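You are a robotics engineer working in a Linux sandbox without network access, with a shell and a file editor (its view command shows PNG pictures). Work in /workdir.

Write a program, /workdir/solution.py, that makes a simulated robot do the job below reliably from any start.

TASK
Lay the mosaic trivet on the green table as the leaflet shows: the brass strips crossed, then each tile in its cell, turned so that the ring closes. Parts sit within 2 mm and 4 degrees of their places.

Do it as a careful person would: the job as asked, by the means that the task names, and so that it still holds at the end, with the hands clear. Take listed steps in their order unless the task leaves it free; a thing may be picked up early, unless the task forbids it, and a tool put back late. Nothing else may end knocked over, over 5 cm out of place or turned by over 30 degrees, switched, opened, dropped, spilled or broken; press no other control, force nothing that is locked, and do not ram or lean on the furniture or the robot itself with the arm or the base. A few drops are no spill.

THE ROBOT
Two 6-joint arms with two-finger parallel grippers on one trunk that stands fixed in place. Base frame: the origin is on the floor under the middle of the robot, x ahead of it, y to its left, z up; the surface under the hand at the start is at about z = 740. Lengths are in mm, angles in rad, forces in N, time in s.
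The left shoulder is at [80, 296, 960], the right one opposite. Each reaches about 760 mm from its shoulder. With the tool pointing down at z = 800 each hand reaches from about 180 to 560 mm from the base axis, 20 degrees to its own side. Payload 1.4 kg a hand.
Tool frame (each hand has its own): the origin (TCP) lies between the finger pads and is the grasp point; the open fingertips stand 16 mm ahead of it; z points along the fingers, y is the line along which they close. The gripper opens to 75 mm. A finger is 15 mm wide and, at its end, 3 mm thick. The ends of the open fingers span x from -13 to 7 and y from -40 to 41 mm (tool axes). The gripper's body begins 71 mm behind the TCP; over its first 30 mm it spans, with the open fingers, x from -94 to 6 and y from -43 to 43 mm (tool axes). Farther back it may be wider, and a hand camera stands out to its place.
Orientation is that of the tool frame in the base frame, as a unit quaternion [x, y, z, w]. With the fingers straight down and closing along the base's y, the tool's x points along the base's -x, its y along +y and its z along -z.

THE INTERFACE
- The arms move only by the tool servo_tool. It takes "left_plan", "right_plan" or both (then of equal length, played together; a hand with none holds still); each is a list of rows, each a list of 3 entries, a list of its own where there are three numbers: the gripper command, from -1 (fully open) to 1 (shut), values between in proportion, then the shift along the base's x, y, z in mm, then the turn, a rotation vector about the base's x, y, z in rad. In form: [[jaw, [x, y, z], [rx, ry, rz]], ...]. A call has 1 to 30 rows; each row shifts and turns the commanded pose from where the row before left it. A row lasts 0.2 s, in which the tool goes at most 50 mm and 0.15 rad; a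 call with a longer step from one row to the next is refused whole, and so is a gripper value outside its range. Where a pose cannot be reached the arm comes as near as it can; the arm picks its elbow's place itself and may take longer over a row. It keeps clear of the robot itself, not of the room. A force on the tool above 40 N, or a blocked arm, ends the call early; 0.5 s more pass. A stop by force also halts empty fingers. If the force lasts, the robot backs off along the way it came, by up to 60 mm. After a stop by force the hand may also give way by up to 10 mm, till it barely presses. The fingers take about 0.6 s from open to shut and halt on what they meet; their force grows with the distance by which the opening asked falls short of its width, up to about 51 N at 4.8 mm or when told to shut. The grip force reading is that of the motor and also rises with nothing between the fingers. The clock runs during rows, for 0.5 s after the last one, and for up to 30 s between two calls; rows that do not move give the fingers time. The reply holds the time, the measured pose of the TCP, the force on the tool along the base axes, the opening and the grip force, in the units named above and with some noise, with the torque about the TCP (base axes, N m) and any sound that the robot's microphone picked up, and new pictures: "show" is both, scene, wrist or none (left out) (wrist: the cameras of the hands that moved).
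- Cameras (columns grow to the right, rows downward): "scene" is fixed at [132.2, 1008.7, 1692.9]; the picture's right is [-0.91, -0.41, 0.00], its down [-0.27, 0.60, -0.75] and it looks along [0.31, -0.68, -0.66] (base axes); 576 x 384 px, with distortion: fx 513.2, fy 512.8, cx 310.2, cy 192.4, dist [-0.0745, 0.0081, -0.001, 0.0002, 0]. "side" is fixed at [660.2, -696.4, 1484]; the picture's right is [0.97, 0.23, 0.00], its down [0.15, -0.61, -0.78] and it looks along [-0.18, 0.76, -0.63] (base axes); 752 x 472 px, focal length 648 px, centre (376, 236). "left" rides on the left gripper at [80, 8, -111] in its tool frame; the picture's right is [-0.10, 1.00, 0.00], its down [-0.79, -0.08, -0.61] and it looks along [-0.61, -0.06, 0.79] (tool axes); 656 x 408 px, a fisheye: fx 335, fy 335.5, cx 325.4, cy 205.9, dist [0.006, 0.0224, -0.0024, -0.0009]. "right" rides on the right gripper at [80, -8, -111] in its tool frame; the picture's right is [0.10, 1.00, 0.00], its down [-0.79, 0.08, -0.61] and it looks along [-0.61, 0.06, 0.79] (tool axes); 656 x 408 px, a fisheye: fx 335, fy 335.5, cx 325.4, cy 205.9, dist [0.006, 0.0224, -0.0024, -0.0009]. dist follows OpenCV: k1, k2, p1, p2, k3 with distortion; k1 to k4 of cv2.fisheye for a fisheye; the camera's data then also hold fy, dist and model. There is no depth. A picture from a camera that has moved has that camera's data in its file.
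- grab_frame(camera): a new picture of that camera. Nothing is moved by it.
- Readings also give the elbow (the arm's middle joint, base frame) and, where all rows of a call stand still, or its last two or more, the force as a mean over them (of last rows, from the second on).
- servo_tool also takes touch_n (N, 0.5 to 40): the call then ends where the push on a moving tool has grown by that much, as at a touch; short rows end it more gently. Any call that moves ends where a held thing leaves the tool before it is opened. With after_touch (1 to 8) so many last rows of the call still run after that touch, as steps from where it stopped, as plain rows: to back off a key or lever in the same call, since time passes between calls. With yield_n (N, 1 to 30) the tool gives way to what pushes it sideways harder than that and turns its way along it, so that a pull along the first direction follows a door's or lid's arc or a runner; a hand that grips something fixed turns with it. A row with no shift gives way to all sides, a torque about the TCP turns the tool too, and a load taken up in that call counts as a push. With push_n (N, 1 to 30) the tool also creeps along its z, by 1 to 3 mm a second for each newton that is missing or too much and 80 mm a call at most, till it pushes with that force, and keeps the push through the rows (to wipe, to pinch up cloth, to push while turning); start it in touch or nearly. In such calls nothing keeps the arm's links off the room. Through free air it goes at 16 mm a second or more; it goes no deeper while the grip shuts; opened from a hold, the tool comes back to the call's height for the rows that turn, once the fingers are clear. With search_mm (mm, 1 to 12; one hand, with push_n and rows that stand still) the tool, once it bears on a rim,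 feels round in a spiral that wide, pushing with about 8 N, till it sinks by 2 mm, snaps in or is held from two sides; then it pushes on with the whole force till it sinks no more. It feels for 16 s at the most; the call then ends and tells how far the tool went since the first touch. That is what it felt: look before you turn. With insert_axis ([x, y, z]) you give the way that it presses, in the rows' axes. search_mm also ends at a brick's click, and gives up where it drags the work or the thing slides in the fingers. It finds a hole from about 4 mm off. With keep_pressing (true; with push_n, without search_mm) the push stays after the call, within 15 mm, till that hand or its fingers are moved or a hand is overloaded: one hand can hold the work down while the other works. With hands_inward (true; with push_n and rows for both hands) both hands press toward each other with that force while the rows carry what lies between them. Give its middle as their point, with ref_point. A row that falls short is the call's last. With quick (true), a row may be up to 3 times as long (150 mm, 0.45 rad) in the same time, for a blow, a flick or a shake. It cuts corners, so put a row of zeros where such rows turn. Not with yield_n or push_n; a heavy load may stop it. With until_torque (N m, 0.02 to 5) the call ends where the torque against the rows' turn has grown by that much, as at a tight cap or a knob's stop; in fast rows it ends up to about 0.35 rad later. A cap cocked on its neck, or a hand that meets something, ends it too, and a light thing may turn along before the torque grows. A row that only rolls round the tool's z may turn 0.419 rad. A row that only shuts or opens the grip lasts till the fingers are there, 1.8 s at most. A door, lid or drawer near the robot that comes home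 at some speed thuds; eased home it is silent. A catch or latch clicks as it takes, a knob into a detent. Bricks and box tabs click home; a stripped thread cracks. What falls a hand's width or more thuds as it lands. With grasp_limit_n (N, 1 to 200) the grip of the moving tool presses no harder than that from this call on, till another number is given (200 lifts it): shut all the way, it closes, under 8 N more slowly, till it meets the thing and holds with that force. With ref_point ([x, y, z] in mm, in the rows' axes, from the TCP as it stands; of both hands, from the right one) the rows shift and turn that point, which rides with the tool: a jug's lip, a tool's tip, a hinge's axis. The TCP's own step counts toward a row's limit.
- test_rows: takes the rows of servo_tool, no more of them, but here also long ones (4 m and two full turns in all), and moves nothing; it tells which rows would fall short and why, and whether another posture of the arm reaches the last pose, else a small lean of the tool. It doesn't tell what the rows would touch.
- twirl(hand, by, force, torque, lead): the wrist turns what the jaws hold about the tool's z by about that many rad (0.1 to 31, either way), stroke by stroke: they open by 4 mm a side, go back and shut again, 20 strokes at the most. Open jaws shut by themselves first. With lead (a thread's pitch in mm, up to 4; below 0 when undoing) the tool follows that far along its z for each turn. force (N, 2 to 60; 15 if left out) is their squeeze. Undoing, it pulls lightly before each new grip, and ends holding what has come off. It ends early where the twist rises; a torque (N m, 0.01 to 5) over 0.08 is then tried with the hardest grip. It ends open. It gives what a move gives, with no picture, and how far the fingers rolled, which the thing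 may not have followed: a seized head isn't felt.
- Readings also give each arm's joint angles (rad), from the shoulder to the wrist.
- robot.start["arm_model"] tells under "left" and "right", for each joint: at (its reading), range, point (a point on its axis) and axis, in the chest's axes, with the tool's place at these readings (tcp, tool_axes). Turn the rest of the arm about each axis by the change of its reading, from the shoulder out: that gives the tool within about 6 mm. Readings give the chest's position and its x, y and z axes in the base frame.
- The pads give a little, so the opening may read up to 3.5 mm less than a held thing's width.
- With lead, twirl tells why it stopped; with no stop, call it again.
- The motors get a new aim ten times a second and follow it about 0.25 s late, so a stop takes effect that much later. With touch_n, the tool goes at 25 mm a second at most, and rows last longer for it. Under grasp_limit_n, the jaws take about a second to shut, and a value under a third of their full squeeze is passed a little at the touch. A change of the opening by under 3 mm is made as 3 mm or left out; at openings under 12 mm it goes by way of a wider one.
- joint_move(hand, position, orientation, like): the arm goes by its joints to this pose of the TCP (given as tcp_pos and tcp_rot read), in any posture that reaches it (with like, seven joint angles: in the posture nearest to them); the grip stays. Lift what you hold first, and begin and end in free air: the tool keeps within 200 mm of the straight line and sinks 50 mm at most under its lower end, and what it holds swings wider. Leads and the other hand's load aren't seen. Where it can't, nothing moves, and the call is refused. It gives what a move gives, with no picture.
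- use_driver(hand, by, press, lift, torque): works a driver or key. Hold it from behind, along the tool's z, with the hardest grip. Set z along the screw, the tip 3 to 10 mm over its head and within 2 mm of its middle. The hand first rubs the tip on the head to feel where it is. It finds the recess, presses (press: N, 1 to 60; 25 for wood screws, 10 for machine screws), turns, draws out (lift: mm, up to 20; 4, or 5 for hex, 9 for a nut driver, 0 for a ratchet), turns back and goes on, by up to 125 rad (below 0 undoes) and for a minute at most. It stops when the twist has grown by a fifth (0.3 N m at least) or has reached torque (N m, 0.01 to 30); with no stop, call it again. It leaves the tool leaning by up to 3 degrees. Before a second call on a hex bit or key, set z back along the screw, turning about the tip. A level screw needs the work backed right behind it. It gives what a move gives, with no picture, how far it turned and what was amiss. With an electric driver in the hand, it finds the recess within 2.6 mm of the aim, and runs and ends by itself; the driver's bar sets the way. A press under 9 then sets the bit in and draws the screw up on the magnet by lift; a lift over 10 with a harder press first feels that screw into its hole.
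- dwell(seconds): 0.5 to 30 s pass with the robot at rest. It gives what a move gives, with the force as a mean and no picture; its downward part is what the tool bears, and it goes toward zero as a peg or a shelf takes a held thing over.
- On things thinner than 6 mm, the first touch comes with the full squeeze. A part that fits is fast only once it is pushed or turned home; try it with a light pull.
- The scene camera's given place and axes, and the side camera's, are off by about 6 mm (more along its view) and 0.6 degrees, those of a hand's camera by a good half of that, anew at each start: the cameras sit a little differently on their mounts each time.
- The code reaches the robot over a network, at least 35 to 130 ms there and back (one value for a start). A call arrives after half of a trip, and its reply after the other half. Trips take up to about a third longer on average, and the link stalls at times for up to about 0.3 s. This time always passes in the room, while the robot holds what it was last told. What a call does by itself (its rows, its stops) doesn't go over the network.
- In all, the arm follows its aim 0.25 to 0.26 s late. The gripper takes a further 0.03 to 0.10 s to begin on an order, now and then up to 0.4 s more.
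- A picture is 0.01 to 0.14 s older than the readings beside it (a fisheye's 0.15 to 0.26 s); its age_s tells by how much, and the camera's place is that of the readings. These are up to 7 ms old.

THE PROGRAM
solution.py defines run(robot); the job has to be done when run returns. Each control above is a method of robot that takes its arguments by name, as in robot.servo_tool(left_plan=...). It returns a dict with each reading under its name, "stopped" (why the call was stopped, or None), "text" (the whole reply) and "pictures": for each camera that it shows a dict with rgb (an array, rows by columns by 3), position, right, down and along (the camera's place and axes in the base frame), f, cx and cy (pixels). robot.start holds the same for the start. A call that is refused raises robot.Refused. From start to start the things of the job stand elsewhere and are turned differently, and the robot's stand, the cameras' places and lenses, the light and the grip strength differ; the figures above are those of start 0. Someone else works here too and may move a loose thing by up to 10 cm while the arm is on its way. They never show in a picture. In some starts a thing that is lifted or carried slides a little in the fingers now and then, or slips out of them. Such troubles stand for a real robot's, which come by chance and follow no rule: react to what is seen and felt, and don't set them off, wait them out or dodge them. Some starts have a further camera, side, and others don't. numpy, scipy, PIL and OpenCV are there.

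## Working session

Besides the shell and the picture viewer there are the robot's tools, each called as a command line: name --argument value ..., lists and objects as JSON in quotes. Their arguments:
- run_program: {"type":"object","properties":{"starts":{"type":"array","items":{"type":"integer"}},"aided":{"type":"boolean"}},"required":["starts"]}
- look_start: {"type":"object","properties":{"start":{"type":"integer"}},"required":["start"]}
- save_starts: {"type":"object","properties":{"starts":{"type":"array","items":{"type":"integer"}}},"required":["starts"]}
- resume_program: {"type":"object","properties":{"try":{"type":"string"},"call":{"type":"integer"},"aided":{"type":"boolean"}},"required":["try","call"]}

Start 0 reads:
time: 0.0
left_tcp_pos: [306.4, 246.1, 961.8]
left_tcp_rot: [0.004, 1.0, -0.003, 0.003]
left_wrist_force: [0.9, -0.4, 0.4]
left_torque: [-0.01, 0.01, -0.01]
left_width: 75.0
left_gripper_force: 0.0
left_joint angles: [0.182, 0.084, 0.0, 1.808, 1.241, 1.564, 0.173]
left_elbow: [102.0, 292.1, 1223.1]
right_tcp_pos: [298.3, -406.2, 958.8]
right_tcp_rot: [0.001, 1.0, -0.004, -0.001]
right_wrist_force: [0.8, 1.0, -0.3]
right_torque: [0.04, -0.01, 0.0]
right_width: 75.0
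right_gripper_force: 0.1
right_joint angles: [-0.354, 0.115, 0.0, 1.789, 1.236, 1.58, -0.354]
right_elbow: [107.0, -317.0, 1222.2]
chest position: [-0.3, 0.2, 960.0]
chest axes: [[1.0, -0.0002, 0.0], [0.0002, 1.0, 0.0], [0.0, 0.0, 1.0]]
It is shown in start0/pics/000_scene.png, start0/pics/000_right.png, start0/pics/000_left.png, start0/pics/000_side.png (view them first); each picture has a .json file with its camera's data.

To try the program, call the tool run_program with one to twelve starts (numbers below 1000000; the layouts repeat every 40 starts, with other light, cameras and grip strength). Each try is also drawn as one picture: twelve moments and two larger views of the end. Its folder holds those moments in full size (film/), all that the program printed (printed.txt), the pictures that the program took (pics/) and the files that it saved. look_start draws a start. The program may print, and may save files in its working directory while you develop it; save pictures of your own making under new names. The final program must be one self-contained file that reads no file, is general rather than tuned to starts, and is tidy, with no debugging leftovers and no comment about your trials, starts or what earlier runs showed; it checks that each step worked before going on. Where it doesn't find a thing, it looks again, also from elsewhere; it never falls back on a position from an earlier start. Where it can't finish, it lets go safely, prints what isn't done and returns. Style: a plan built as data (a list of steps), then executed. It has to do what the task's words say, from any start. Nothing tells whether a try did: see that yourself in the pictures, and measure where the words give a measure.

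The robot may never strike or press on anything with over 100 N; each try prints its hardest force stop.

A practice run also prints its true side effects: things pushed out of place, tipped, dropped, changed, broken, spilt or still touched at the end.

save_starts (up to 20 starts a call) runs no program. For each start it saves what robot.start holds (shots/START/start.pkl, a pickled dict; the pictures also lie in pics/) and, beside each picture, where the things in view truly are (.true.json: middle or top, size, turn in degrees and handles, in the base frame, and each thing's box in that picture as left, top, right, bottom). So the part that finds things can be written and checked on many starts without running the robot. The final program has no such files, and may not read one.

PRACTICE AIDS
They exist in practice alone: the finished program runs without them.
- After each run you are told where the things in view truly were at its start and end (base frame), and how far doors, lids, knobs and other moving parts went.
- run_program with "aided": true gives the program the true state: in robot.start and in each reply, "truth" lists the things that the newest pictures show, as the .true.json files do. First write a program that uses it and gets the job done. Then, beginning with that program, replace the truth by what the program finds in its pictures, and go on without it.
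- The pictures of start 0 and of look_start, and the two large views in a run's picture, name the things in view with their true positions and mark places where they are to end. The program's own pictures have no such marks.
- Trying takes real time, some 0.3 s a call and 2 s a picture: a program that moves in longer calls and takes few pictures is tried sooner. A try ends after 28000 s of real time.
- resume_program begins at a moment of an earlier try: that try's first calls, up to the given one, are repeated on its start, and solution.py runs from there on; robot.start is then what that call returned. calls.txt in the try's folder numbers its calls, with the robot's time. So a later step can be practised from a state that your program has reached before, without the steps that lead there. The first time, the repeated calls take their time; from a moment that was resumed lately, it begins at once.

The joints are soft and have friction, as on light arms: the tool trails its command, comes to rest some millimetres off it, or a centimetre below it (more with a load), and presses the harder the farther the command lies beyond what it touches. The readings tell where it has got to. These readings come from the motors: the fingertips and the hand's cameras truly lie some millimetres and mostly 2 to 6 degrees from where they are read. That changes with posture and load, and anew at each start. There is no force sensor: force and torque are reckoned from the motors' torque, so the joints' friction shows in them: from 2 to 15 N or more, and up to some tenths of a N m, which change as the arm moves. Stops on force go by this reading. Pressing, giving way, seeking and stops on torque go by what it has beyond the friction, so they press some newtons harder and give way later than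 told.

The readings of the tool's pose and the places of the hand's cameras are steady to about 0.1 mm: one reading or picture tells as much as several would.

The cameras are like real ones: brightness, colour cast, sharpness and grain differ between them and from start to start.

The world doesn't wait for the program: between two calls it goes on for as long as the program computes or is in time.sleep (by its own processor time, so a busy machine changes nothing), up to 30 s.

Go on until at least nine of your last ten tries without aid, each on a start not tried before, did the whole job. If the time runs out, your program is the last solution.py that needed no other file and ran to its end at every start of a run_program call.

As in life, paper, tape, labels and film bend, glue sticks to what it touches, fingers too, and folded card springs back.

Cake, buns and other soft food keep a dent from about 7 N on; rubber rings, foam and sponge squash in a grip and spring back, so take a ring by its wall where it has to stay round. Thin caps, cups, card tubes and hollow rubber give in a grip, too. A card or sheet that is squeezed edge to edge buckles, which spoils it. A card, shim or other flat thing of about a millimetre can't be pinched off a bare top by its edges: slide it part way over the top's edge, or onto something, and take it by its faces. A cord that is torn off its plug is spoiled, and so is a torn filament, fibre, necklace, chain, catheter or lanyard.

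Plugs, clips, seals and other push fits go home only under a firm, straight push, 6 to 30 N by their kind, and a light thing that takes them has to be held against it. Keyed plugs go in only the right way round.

```bash
cd /workdir; ls -laR . | head -50; nproc; free -g; python3 -c "import sys,numpy,scipy,cv2;print(sys.version,numpy.__version__,scipy.__version__,cv2.__version__)"; for f in start0/pics/*.json; do echo $f; cat $f; echo; done
```

```text
.:
total 16
drwxr-xr-x  4 agent agent 4096 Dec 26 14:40 .
drwxr-xr-x 22 root  root  4096 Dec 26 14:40 ..
drwxr-xr-x  2 agent agent 4096 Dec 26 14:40 pics
drwxr-xr-x  3 agent agent 4096 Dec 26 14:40 start0

./pics:
total 8
drwxr-xr-x 2 agent agent 4096 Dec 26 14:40 .
drwxr-xr-x 4 agent agent 4096 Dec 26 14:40 ..

./start0:
total 12
drwxr-xr-x 3 agent agent 4096 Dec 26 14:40 .
drwxr-xr-x 4 agent agent 4096 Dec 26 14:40 ..
drwxr-xr-x 2 agent agent 4096 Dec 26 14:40 pics

./start0/pics:
total 1792
drwxr-xr-x 2 agent agent   4096 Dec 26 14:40 .
drwxr-xr-x 3 agent agent   4096 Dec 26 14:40 ..
-rw-r--r-- 1 agent agent    273 Jan  1  1970 000_left.json
-rw-r--r-- 1 agent agent 424550 Jan  1  1970 000_left.png
-rw-r--r-- 1 agent agent    272 Jan  1  1970 000_right.json
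-rw-r--r-- 1 agent agent 328907 Jan  1  1970 000_right.png
-rw-r--r-- 1 agent agent    276 Jan  1  1970 000_scene.json
-rw-r--r-- 1 agent agent 398315 Jan  1  1970 000_scene.png
-rw-r--r-- 1 agent agent    194 Jan  1  1970 000_side.json
-rw-r--r-- 1 agent agent 650582 Jan  1  1970 000_side.png
2
               total        used        free      shared  buff/cache   available
Mem:               3           0           3           0           0           3
Swap:              0           0           0
3.13.15 (main, Aug  5 2026, 12:25:43) [GCC 15.3.0] 2.3.5 1.16.1 4.12.0
start0/pics/000_left.json
{"position": [225.1, 255.4, 1071.5], "right": [0.1066, 0.9943, -0.0064], "down": [0.7836, -0.0801, 0.616], "along": [0.6121, -0.0707, -0.7877], "f": 335.0, "cx": 325.4, "cy": 205.9, "fy": 335.5, "dist": [0.006, 0.0224, -0.0024, -0.0009], "model": "fisheye", "age_s": 0.214}
start0/pics/000_right.json
{"position": [218.9, -412.3, 1069.9], "right": [-0.0962, 0.9953, -0.0076], "down": [0.7889, 0.0809, 0.6092], "along": [0.607, 0.0526, -0.793], "f": 335.0, "cx": 325.4, "cy": 205.9, "fy": 335.5, "dist": [0.006, 0.0224, -0.0024, -0.0009], "model": "fisheye", "age_s": 0.173}
start0/pics/000_scene.json
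{"position": [132.2, 1008.7, 1692.9], "right": [-0.9126, -0.4089, 0.0], "down": [-0.2703, 0.6033, -0.7503], "along": [0.3068, -0.6847, -0.6611], "f": 513.2, "cx": 310.2, "cy": 192.4, "fy": 512.8, "dist": [-0.0745, 0.0081, -0.001, 0.0002, 0], "model": "radial", "age_s": 0.045}
start0/pics/000_side.json
{"position": [660.2, -696.4, 1484.0], "right": [0.9729, 0.2311, 0.0], "down": [0.1458, -0.6137, -0.776], "along": [-0.1793, 0.755, -0.6308], "f": 648.4, "cx": 376.0, "cy": 236.0, "age_s": 0.044}
```

View /workdir/start0/pics/000_scene.png

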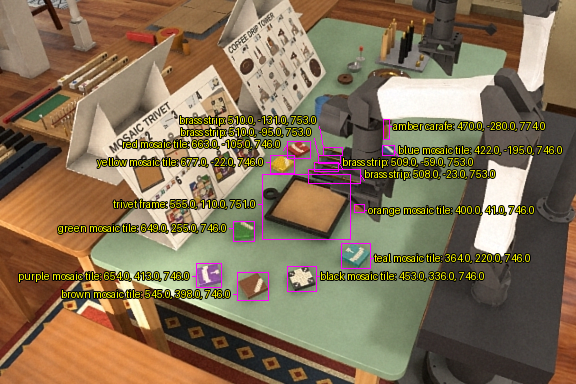

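View /workdir/start0/pics/000_side.png

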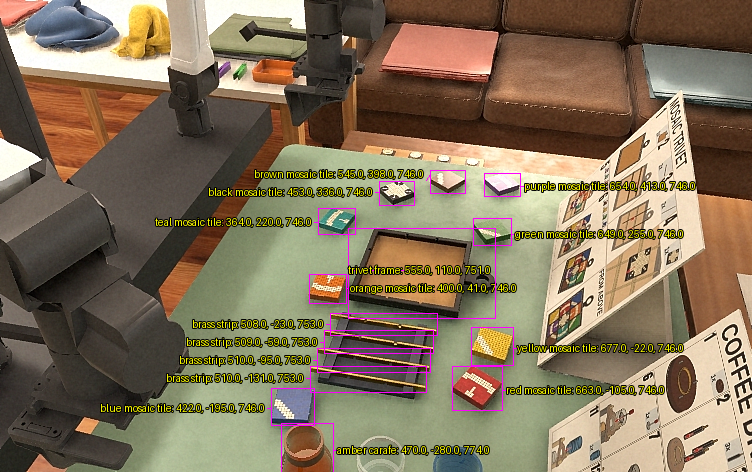

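View /workdir/start0/pics/000_left.png

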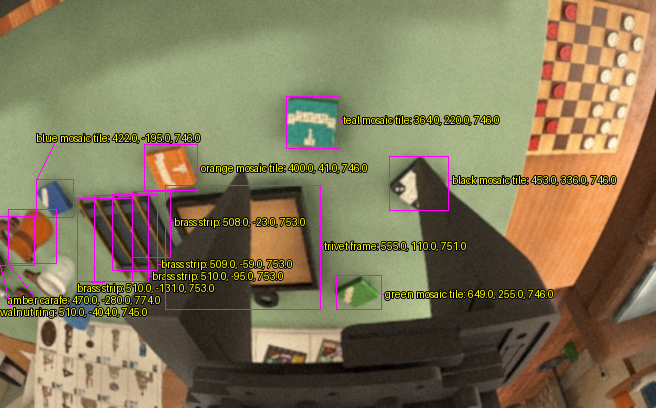

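View /workdir/start0/pics/000_right.png

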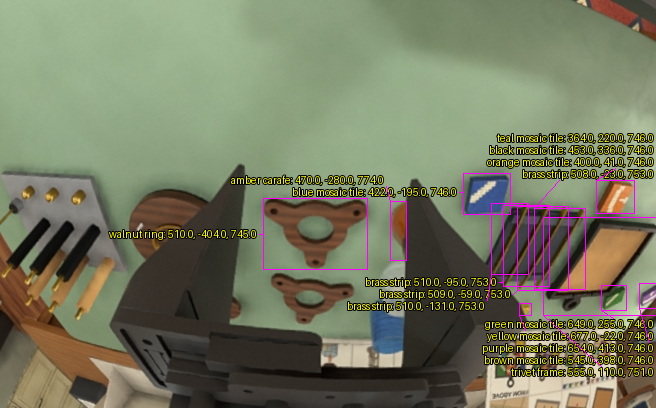

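save_starts --starts '[0,1,2,3,4,5,6,7,8,9,10,11,12,13,14,15,16,17,18,19]'

```text
shots/0: start.pkl, pics/000_scene.true.json, pics/000_right.true.json, pics/000_left.true.json, pics/000_side.true.json
shots/1: start.pkl, pics/000_scene.true.json, pics/000_right.true.json, pics/000_left.true.json, pics/000_side.true.json
shots/2: start.pkl, pics/000_scene.true.json, pics/000_right.true.json, pics/000_left.true.json, pics/000_side.true.json
shots/3: start.pkl, pics/000_scene.true.json, pics/000_right.true.json, pics/000_left.true.json, pics/000_side.true.json
shots/4: start.pkl, pics/000_scene.true.json, pics/000_right.true.json, pics/000_left.true.json, pics/000_side.true.json
shots/5: start.pkl, 
shots/6: start.pkl, pics/000_scene.true.json, pics/000_right.true.json, pics/000_left.true.json, pics/000_side.true.json
shots/7: start.pkl, pics/000_scene.true.json, pics/000_right.true.json, pics/000_left.true.json, pics/000_side.true.json
shots/8: start.pkl, pics/000_scene.true.json, pics/000_right.true.json, pics/000_left.true.json, pics/000_side.true.json
shots/9: start.pkl, pics/000_scene.true.json, pics/000_right.true.json, pics/000_left.true.json, pics/000_side.true.json
shots/10: start.pkl, pics/000_scene.true.json, pics/000_right.true.json, pics/000_left.true.json, pics/000_side.true.json
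shots/11: start.pkl, pics/000_scene.true.json, pics/000_right.true.json, pics/000_left.true.json, pics/000_side.true.json
shots/12: start.pkl, 
shots/13: start.pkl, pics/000_scene.true.json, pics/000_right.true.json, pics/000_left.true.json, pics/000_side.true.json
shots/14: start.pkl, pics/000_scene.true.json, pics/000_right.true.json, pics/000_left.true.json, pics/000_side.true.json
shots/15: start.pkl, pics/000_scene.true.json, pics/000_right.true.json, pics/000_left.true.json, pics/000_side.true.json
shots/16: start.pkl, 
shots/17: start.pkl, pics/000_scene.true.json, pics/000_right.true.json, pics/000_left.true.json, pics/000_side.true.json
shots/18: start.pkl, pics/000_scene.true.json, pics/000_right.true.json, pics/000_left.true.json, pics/000_side.true.json
shots/19: start.pkl, pics/000_scene.true.json, pics/000_right.true.json, pics/000_left.true.json, pics/000_side.true.json
```

```bash
cd /workdir; ls -R shots/0 shots/5; cat shots/0/pics/000_scene.true.json; echo; python3 -c "
import pickle,numpy as np
d=pickle.load(open('shots/0/start.pkl','rb'))
def show(d,ind=0):
    for k,v in d.items():
        if isinstance(v,dict): print(' '*ind+k+':'); show(v,ind+2)
        elif isinstance(v,np.ndarray): print(' '*ind+k,v.shape,v.dtype)
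        else: print(' '*ind+k,repr(v))
show(d)
d=pickle.load(open('shots/5/start.pkl','rb'))
show(d)
"
```

```text
shots/0:
pics
start.pkl

shots/0/pics:
000_left.json
000_left.png
000_left.true.json
000_right.json
000_right.png
000_right.true.json
000_scene.json
000_scene.png
000_scene.true.json
000_side.json
000_side.png
000_side.true.json

shots/5:
pics
start.pkl

shots/5/pics:
000_left.json
000_left.png
000_right.json
000_right.png
000_scene.json
000_scene.png
000_side.json
000_side.png
{"time_s": 0.0, "things": [{"name": "brass strip", "centre": [508.0, -23.0, 753.0], "size": [167.0, 3.0, 10.0], "yaw": 1.0, "tilt": 0, "foot_top_z": [748.0, 758.0], "box": [308, 169, 360, 183]}, {"name": "brass strip", "centre": [509.0, -59.0, 753.0], "size": [167.0, 3.0, 10.0], "yaw": 1.0, "tilt": 0, "foot_top_z": [748.0, 758.0], "box": [314, 162, 338, 171]}, {"name": "brass strip", "centre": [510.0, -95.0, 753.0], "size": [167.0, 3.0, 10.0], "yaw": 1.0, "tilt": 180, "foot_top_z": [748.0, 758.0], "box": [318, 155, 340, 163]}, {"name": "brass strip", "centre": [510.0, -131.0, 753.0], "size": [167.0, 3.0, 10.0], "yaw": 1.0, "tilt": 180, "foot_top_z": [748.0, 758.0], "box": [323, 147, 342, 155]}, {"name": "blue mosaic tile", "centre": [422.0, -195.0, 746.0], "size": [50.0, 50.0, 13.0], "yaw": -80.0, "tilt": 0, "foot_top_z": [740.0, 753.0], "box": [382, 145, 394, 155]}, {"name": "orange mosaic tile", "centre": [400.0, 41.0, 746.0], "size": [50.0, 50.0, 13.0], "yaw": -178.0, "tilt": 0, "foot_top_z": [740.0, 753.0], "box": [354, 204, 364, 212]}, {"name": "green mosaic tile", "centre": [649.0, 255.0, 746.0], "size": [50.0, 50.0, 13.0], "yaw": 33.0, "tilt": 0, "foot_top_z": [740.0, 753.0], "box": [233, 221, 254, 241]}, {"name": "red mosaic tile", "centre": [663.0, -105.0, 746.0], "size": [50.0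, 50.0, 13.0], "yaw": -116.0, "tilt": 0, "foot_top_z": [740.0, 753.0], "box": [287, 141, 310, 158]}, {"name": "black mosaic tile", "centre": [453.0, 336.0, 746.0], "size": [50.0, 50.0, 13.0], "yaw": -44.0, "tilt": 0, "foot_top_z": [740.0, 753.0], "box": [287, 266, 316, 291]}, {"name": "teal mosaic tile", "centre": [364.0, 220.0, 746.0], "size": [50.0, 50.0, 13.0], "yaw": 168.0, "tilt": 0, "foot_top_z": [740.0, 753.0], "box": [341, 243, 370, 268]}, {"name": "yellow mosaic tile", "centre": [677.0, -22.0, 746.0], "size": [50.0, 50.0, 13.0], "yaw": 170.0, "tilt": 0, "foot_top_z": [740.0, 753.0], "box": [270, 155, 294, 173]}, {"name": "purple mosaic tile", "centre": [654.0, 413.0, 746.0], "size": [50.0, 50.0, 13.0], "yaw": 131.0, "tilt": 0, "foot_top_z": [740.0, 753.0], "box": [196, 263, 221, 287]}, {"name": "brown mosaic tile", "centre": [545.0, 398.0, 746.0], "size": [50.0, 50.0, 13.0], "yaw": 56.0, "tilt": 0, "foot_top_z": [740.0, 753.0], "box": [237, 272, 268, 300]}, {"name": "amber carafe", "centre": [470.0, -280.0, 774.0], "size": [64.0, 64.0, 68.0], "yaw": -90.0, "tilt": 0, "foot_top_z": [740.0, 808.0], "box": [383, 119, 389, 139]}, {"name": "walnut ring", "centre": [510.0, -404.0, 745.0], "size": [127.0, 114.0, 10.0], "yaw": -86.0, "tilt": 0, "foot_top_z": [740.0, 750.0]}, {"name": "trivet frame", "centre": [555.0, 110.0, 751.0], "size": [178.0, 227.0, 22.0], "yaw": -90.0, "tilt": 0, "foot_top_z": [740.0, 762.0], "box": [262, 174, 350, 239]}]}
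stopped None
text 'time: 0.0\nleft_tcp_pos: [306.4, 246.1, 961.8]\nleft_tcp_rot: [0.004, 1.0, -0.003, 0.003]\nleft_wrist_force: [0.9, -0.4, 0.4]\nleft_torque: [-0.01, 0.01, -0.01]\nleft_width: 75.0\nleft_gripper_force: 0.0\nleft_joint angles: [0.182, 0.084, 0.0, 1.808, 1.241, 1.564, 0.173]\nleft_elbow: [102.0, 292.1, 1223.1]\nright_tcp_pos: [298.3, -406.2, 958.8]\nright_tcp_rot: [0.001, 1.0, -0.004, -0.001]\nright_wrist_force: [0.8, 1.0, -0.3]\nright_torque: [0.04, -0.01, 0.0]\nright_width: 75.0\nright_gripper_force: 0.1\nright_joint angles: [-0.354, 0.115, 0.0, 1.789, 1.236, 1.58, -0.354]\nright_elbow: [107.0, -317.0, 1222.2]\nchest position: [-0.3, 0.2, 960.0]\nchest axes: [[1.0, -0.0002, 0.0], [0.0002, 1.0, 0.0], [0.0, 0.0, 1.0]]'
time 0.0
left_tcp_pos [306.4, 246.1, 961.8]
left_tcp_rot [0.004, 1.0, -0.003, 0.003]
left_wrist_force [0.9, -0.4, 0.4]
left_torque [-0.01, 0.01, -0.01]
left_width 75.0
left_gripper_force 0.0
left_joint angles [0.182, 0.084, 0.0, 1.808, 1.241, 1.564, 0.173]
left_elbow [102.0, 292.1, 1223.1]
right_tcp_pos [298.3, -406.2, 958.8]
right_tcp_rot [0.001, 1.0, -0.004, -0.001]
right_wrist_force [0.8, 1.0, -0.3]
right_torque [0.04, -0.01, 0.0]
right_width 75.0
right_gripper_force 0.1
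right_joint angles [-0.354, 0.115, 0.0, 1.789, 1.236, 1.58, -0.354]
right_elbow [107.0, -317.0, 1222.2]
chest position [-0.3, 0.2, 960.0]
chest axes [[1.0, -0.0002, 0.0], [0.0002, 1.0, 0.0], [0.0, 0.0, 1.0]]
pictures:
  scene:
    position (3,) float64
    right (3,) float64
    down (3,) float64
    along (3,) float64
    f 513.2
    cx 310.2
    cy 192.4
    fy 512.8
    dist (5,) float64
    model 'radial'
    age_s 0.045
    rgb (384, 576, 3) uint8
  right:
    position (3,) float64
    right (3,) float64
    down (3,) float64
    along (3,) float64
    f 335.0
    cx 325.4
    cy 205.9
    fy 335.5
    dist (4,) float64
    model 'fisheye'
    age_s 0.173
    rgb (408, 656, 3) uint8
  left:
    position (3,) float64
    right (3,) float64
    down (3,) float64
    along (3,) float64
    f 335.0
    cx 325.4
    cy 205.9
    fy 335.5
    dist (4,) float64
    model 'fisheye'
    age_s 0.214
    rgb (408, 656, 3) uint8
  side:
    position (3,) float64
    right (3,) float64
    down (3,) float64
    along (3,) float64
    f 648.4
    cx 376.0
    cy 236.0
    age_s 0.044
    rgb (472, 752, 3) uint8
arm_model:
  left:
    at [0.18134, 0.08465, 0.0, 1.80886, 1.24128, 1.56416, 0.17279]
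    range [[-2.58309, 3.01942], [-1.53589, 2.05949], [0.0, 0.0], [0.03491, 3.05433], [-1.53589, 1.53589], [0.03491, 3.10669], [-2.05949, 2.05949]]
    point [[60.0, 300.0, -40.9], [79.7, 296.4, 0.0], [79.7, 296.4, 0.0], [101.6, 292.3, 263.1], [348.9, 247.0, 242.3], [388.2, 239.8, 168.6], [349.6, 246.7, 133.0]]
    axis [[0.0, 0.0, -1.0], [0.1804, 0.9836, 0.0], [0.0, 0.0, 0.0], [0.1804, 0.9836, 0.0], [0.1804, 0.9836, 0.0], [0.9836, -0.1804, 0.0069], [-0.0056, 0.0077, 1.0]]
    slides [False, False, False, False, False, False, False]
    tcp [306.3, 246.0, 1.8]
    tool_axes [[-0.9999, 0.0087, -0.0057], [0.0087, 0.9999, -0.0076], [0.0056, -0.0077, -1.0]]
  right:
    at [-0.35465, 0.11449, 0.0, 1.78861, 1.23622, 1.57935, -0.3536]
    range [[-2.58309, 3.01942], [-1.53589, 2.05949], [0.0, 0.0], [0.03491, 3.05433], [-1.53589, 1.53589], [0.03491, 3.10669], [-2.05949, 2.05949]]
    point [[60.0, -300.0, -40.9], [78.8, -306.9, 0.0], [78.8, -306.9, 0.0], [107.0, -317.4, 262.3], [342.6, -404.6, 239.0], [379.8, -418.4, 165.1], [342.7, -405.0, 129.7]]
    axis [[0.0, 0.0, 1.0], [0.3473, 0.9377, 0.0], [0.0, 0.0, 0.0], [0.3473, 0.9377, 0.0], [0.3473, 0.9377, 0.0], [-0.9377, 0.3473, -0.0021], [-0.001, -0.0088, -1.0]]
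    slides [False, False, False, False, False, False, False]
    tcp [298.6, -406.1, -1.2]
    tool_axes [[-1.0, 0.0011, 0.001], [0.0011, 1.0, -0.0088], [-0.001, -0.0088, -1.0]]
stopped None
text 'time: 0.0\nleft_tcp_pos: [243.9, 482.5, 960.0]\nleft_tcp_rot: [0.0, 1.0, 0.005, -0.002]\nleft_wrist_force: [0.3, 0.0, 0.4]\nleft_torque: [0.01, -0.01, 0.0]\nleft_width: 74.9\nleft_gripper_force: 0.1\nleft_joint angles: [-0.67, 0.075, 0.0, 1.827, 1.236, 1.581, -0.668]\nleft_elbow: [90.8, 325.1, 1222.9]\nright_tcp_pos: [280.2, -443.3, 959.7]\nright_tcp_rot: [0.003, 1.0, -0.006, -0.001]\nright_wrist_force: [-0.6, -0.4, -0.6]\nright_torque: [0.03, 0.01, -0.02]\nright_width: 74.9\nright_gripper_force: 0.1\nright_joint angles: [-0.49, 0.106, 0.0, 1.794, 1.236, 1.583, -0.485]\nright_elbow: [102.9, -322.8, 1221.9]\nchest position: [0.0, -0.0, 959.9]\nchest axes: [[1.0, -0.0002, 0.0], [0.0002, 1.0, 0.0], [0.0, 0.0, 1.0]]'
time 0.0
left_tcp_pos [243.9, 482.5, 960.0]
left_tcp_rot [0.0, 1.0, 0.005, -0.002]
left_wrist_force [0.3, 0.0, 0.4]
left_torque [0.01, -0.01, 0.0]
left_width 74.9
left_gripper_force 0.1
left_joint angles [-0.67, 0.075, 0.0, 1.827, 1.236, 1.581, -0.668]
left_elbow [90.8, 325.1, 1222.9]
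right_tcp_pos [280.2, -443.3, 959.7]
right_tcp_rot [0.003, 1.0, -0.006, -0.001]
right_wrist_force [-0.6, -0.4, -0.6]
right_torque [0.03, 0.01, -0.02]
right_width 74.9
right_gripper_force 0.1
right_joint angles [-0.49, 0.106, 0.0, 1.794, 1.236, 1.583, -0.485]
right_elbow [102.9, -322.8, 1221.9]
chest position [0.0, -0.0, 959.9]
chest axes [[1.0, -0.0002, 0.0], [0.0002, 1.0, 0.0], [0.0, 0.0, 1.0]]
pictures:
  scene:
    position (3,) float64
    right (3,) float64
    down (3,) float64
    along (3,) float64
    f 513.2
    cx 310.2
    cy 192.4
    fy 512.8
    dist (5,) float64
    model 'radial'
    age_s 0.116
    rgb (384, 576, 3) uint8
  right:
    position (3,) float64
    right (3,) float64
    down (3,) float64
    along (3,) float64
    f 335.0
    cx 325.4
    cy 205.9
    fy 335.5
    dist (4,) float64
    model 'fisheye'
    age_s 0.174
    rgb (408, 656, 3) uint8
  left:
    position (3,) float64
    right (3,) float64
    down (3,) float64
    along (3,) float64
    f 335.0
    cx 325.4
    cy 205.9
    fy 335.5
    dist (4,) float64
    model 'fisheye'
    age_s 0.197
    rgb (408, 656, 3) uint8
  side:
    position (3,) float64
    right (3,) float64
    down (3,) float64
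    along (3,) float64
    f 511.3
    cx 376.0
    cy 236.0
    age_s 0.112
    rgb (472, 752, 3) uint8
arm_model:
  left:
    at [-0.66933, 0.07505, 0.0, 1.82719, 1.23534, 1.58074, -0.66916]
    range [[-2.58309, 3.01942], [-1.53589, 2.05949], [0.0, 0.0], [0.03491, 3.05433], [-1.53589, 1.53589], [0.03491, 3.10669], [-2.05949, 2.05949]]
    point [[60.0, 300.0, -40.9], [75.7, 312.4, 0.0], [75.7, 312.4, 0.0], [91.2, 324.7, 263.3], [288.2, 480.5, 240.2], [319.4, 505.3, 166.4], [288.3, 481.1, 131.0]]
    axis [[0.0, 0.0, -1.0], [-0.6205, 0.7842, 0.0], [0.0, 0.0, 0.0], [-0.6205, 0.7842, 0.0], [-0.6205, 0.7842, 0.0], [0.7842, 0.6205, 0.004], [0.003, -0.0103, 0.9999]]
    slides [False, False, False, False, False, False, False]
    tcp [243.9, 482.4, 0.1]
    tool_axes [[-1.0, -0.0002, 0.003], [-0.0001, 0.9999, 0.0103], [-0.003, 0.0103, -0.9999]]
  right:
    at [-0.49114, 0.10734, 0.0, 1.7935, 1.23604, 1.58266, -0.48503]
    range [[-2.58309, 3.01942], [-1.53589, 2.05949], [0.0, 0.0], [0.03491, 3.05433], [-1.53589, 1.53589], [0.03491, 3.10669], [-2.05949, 2.05949]]
    point [[60.0, -300.0, -40.9], [77.6, -309.4, 0.0], [77.6, -309.4, 0.0], [102.6, -322.7, 262.5], [324.1, -441.2, 239.9], [359.2, -460.1, 166.1], [324.4, -441.9, 130.6]]
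    axis [[0.0, 0.0, 1.0], [0.4717, 0.8818, 0.0], [0.0, 0.0, 0.0], [0.4717, 0.8818, 0.0], [0.4717, 0.8818, 0.0], [-0.8818, 0.4716, -0.0048], [-0.0013, -0.0128, -0.9999]]
    slides [False, False, False, False, False, False, False]
    tcp [280.2, -443.3, -0.4]
    tool_axes [[-1.0, 0.0062, 0.0013], [0.0062, 0.9999, -0.0128], [-0.0013, -0.0128, -0.9999]]
```

save_starts --starts '[20,21,22,23,24,25,26,27,28,29]'

```text
shots/20: start.pkl, pics/000_scene.true.json, pics/000_right.true.json, pics/000_left.true.json, pics/000_side.true.json
shots/21: start.pkl, pics/000_scene.true.json, pics/000_right.true.json, pics/000_left.true.json, pics/000_side.true.json
shots/22: start.pkl, pics/000_scene.true.json, pics/000_right.true.json, pics/000_left.true.json, pics/000_side.true.json
shots/23: start.pkl, 
shots/24: start.pkl, pics/000_scene.true.json, pics/000_right.true.json, pics/000_left.true.json, pics/000_side.true.json
shots/25: start.pkl, 
shots/26: start.pkl, pics/000_scene.true.json, pics/000_right.true.json, pics/000_left.true.json, pics/000_side.true.json
shots/27: start.pkl, pics/000_scene.true.json, pics/000_right.true.json, pics/000_left.true.json, pics/000_side.true.json
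shots/28: start.pkl, pics/000_scene.true.json, pics/000_right.true.json, pics/000_left.true.json, pics/000_side.true.json
shots/29: start.pkl, pics/000_scene.true.json, pics/000_right.true.json, pics/000_left.true.json, pics/000_side.true.json
```

```bash
cd /workdir; mkdir -p dev view; cat > dev/mont.py <<'E'
import sys,cv2,numpy as np
def mont(files,cols,out,scale=1.0,labels=None):
    ims=[cv2.imread(f) if isinstance(f,str) else f for f in files]
    ims=[i for i in ims if i is not None]
    h=max(i.shape[0] for i in ims);w=max(i.shape[1] for i in ims)
    rows=(len(ims)+cols-1)//cols
    M=np.zeros((rows*h,cols*w,3),np.uint8)
    for k,i in enumerate(ims):
        r,c=divmod(k,cols);M[r*h:r*h+i.shape[0],c*w:c*w+i.shape[1]]=i
        if labels: cv2.putText(M,str(labels[k]),(c*w+3,r*h+16),0,0.55,(0,255,255),2)
    if scale!=1: M=cv2.resize(M,None,fx=scale,fy=scale,interpolation=cv2.INTER_CUBIC if scale>1 else cv2.INTER_AREA)
    cv2.imwrite(out,M)
E
python3 -c "
import sys;sys.path.insert(0,'dev')
from mont import *
mont([f'shots/{i}/pics/000_scene.png' for i in range(12)],3,'view/a.png',labels=range(12))
import cv2
a=cv2.imread('shots/0/pics/000_scene.png')[50:310,60:400]
cv2.imwrite('view/b.png',cv2.resize(a,None,fx=4,fy=4,interpolation=cv2.INTER_CUBIC))
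a=cv2.imread('shots/0/pics/000_side.png')[80:450,250:720]
cv2.imwrite('view/c.png',cv2.resize(a,None,fx=3,fy=3,interpolation=cv2.INTER_CUBIC))
"; ls shots/*/pics/000_side.png | wc -l
```

```text
30
```

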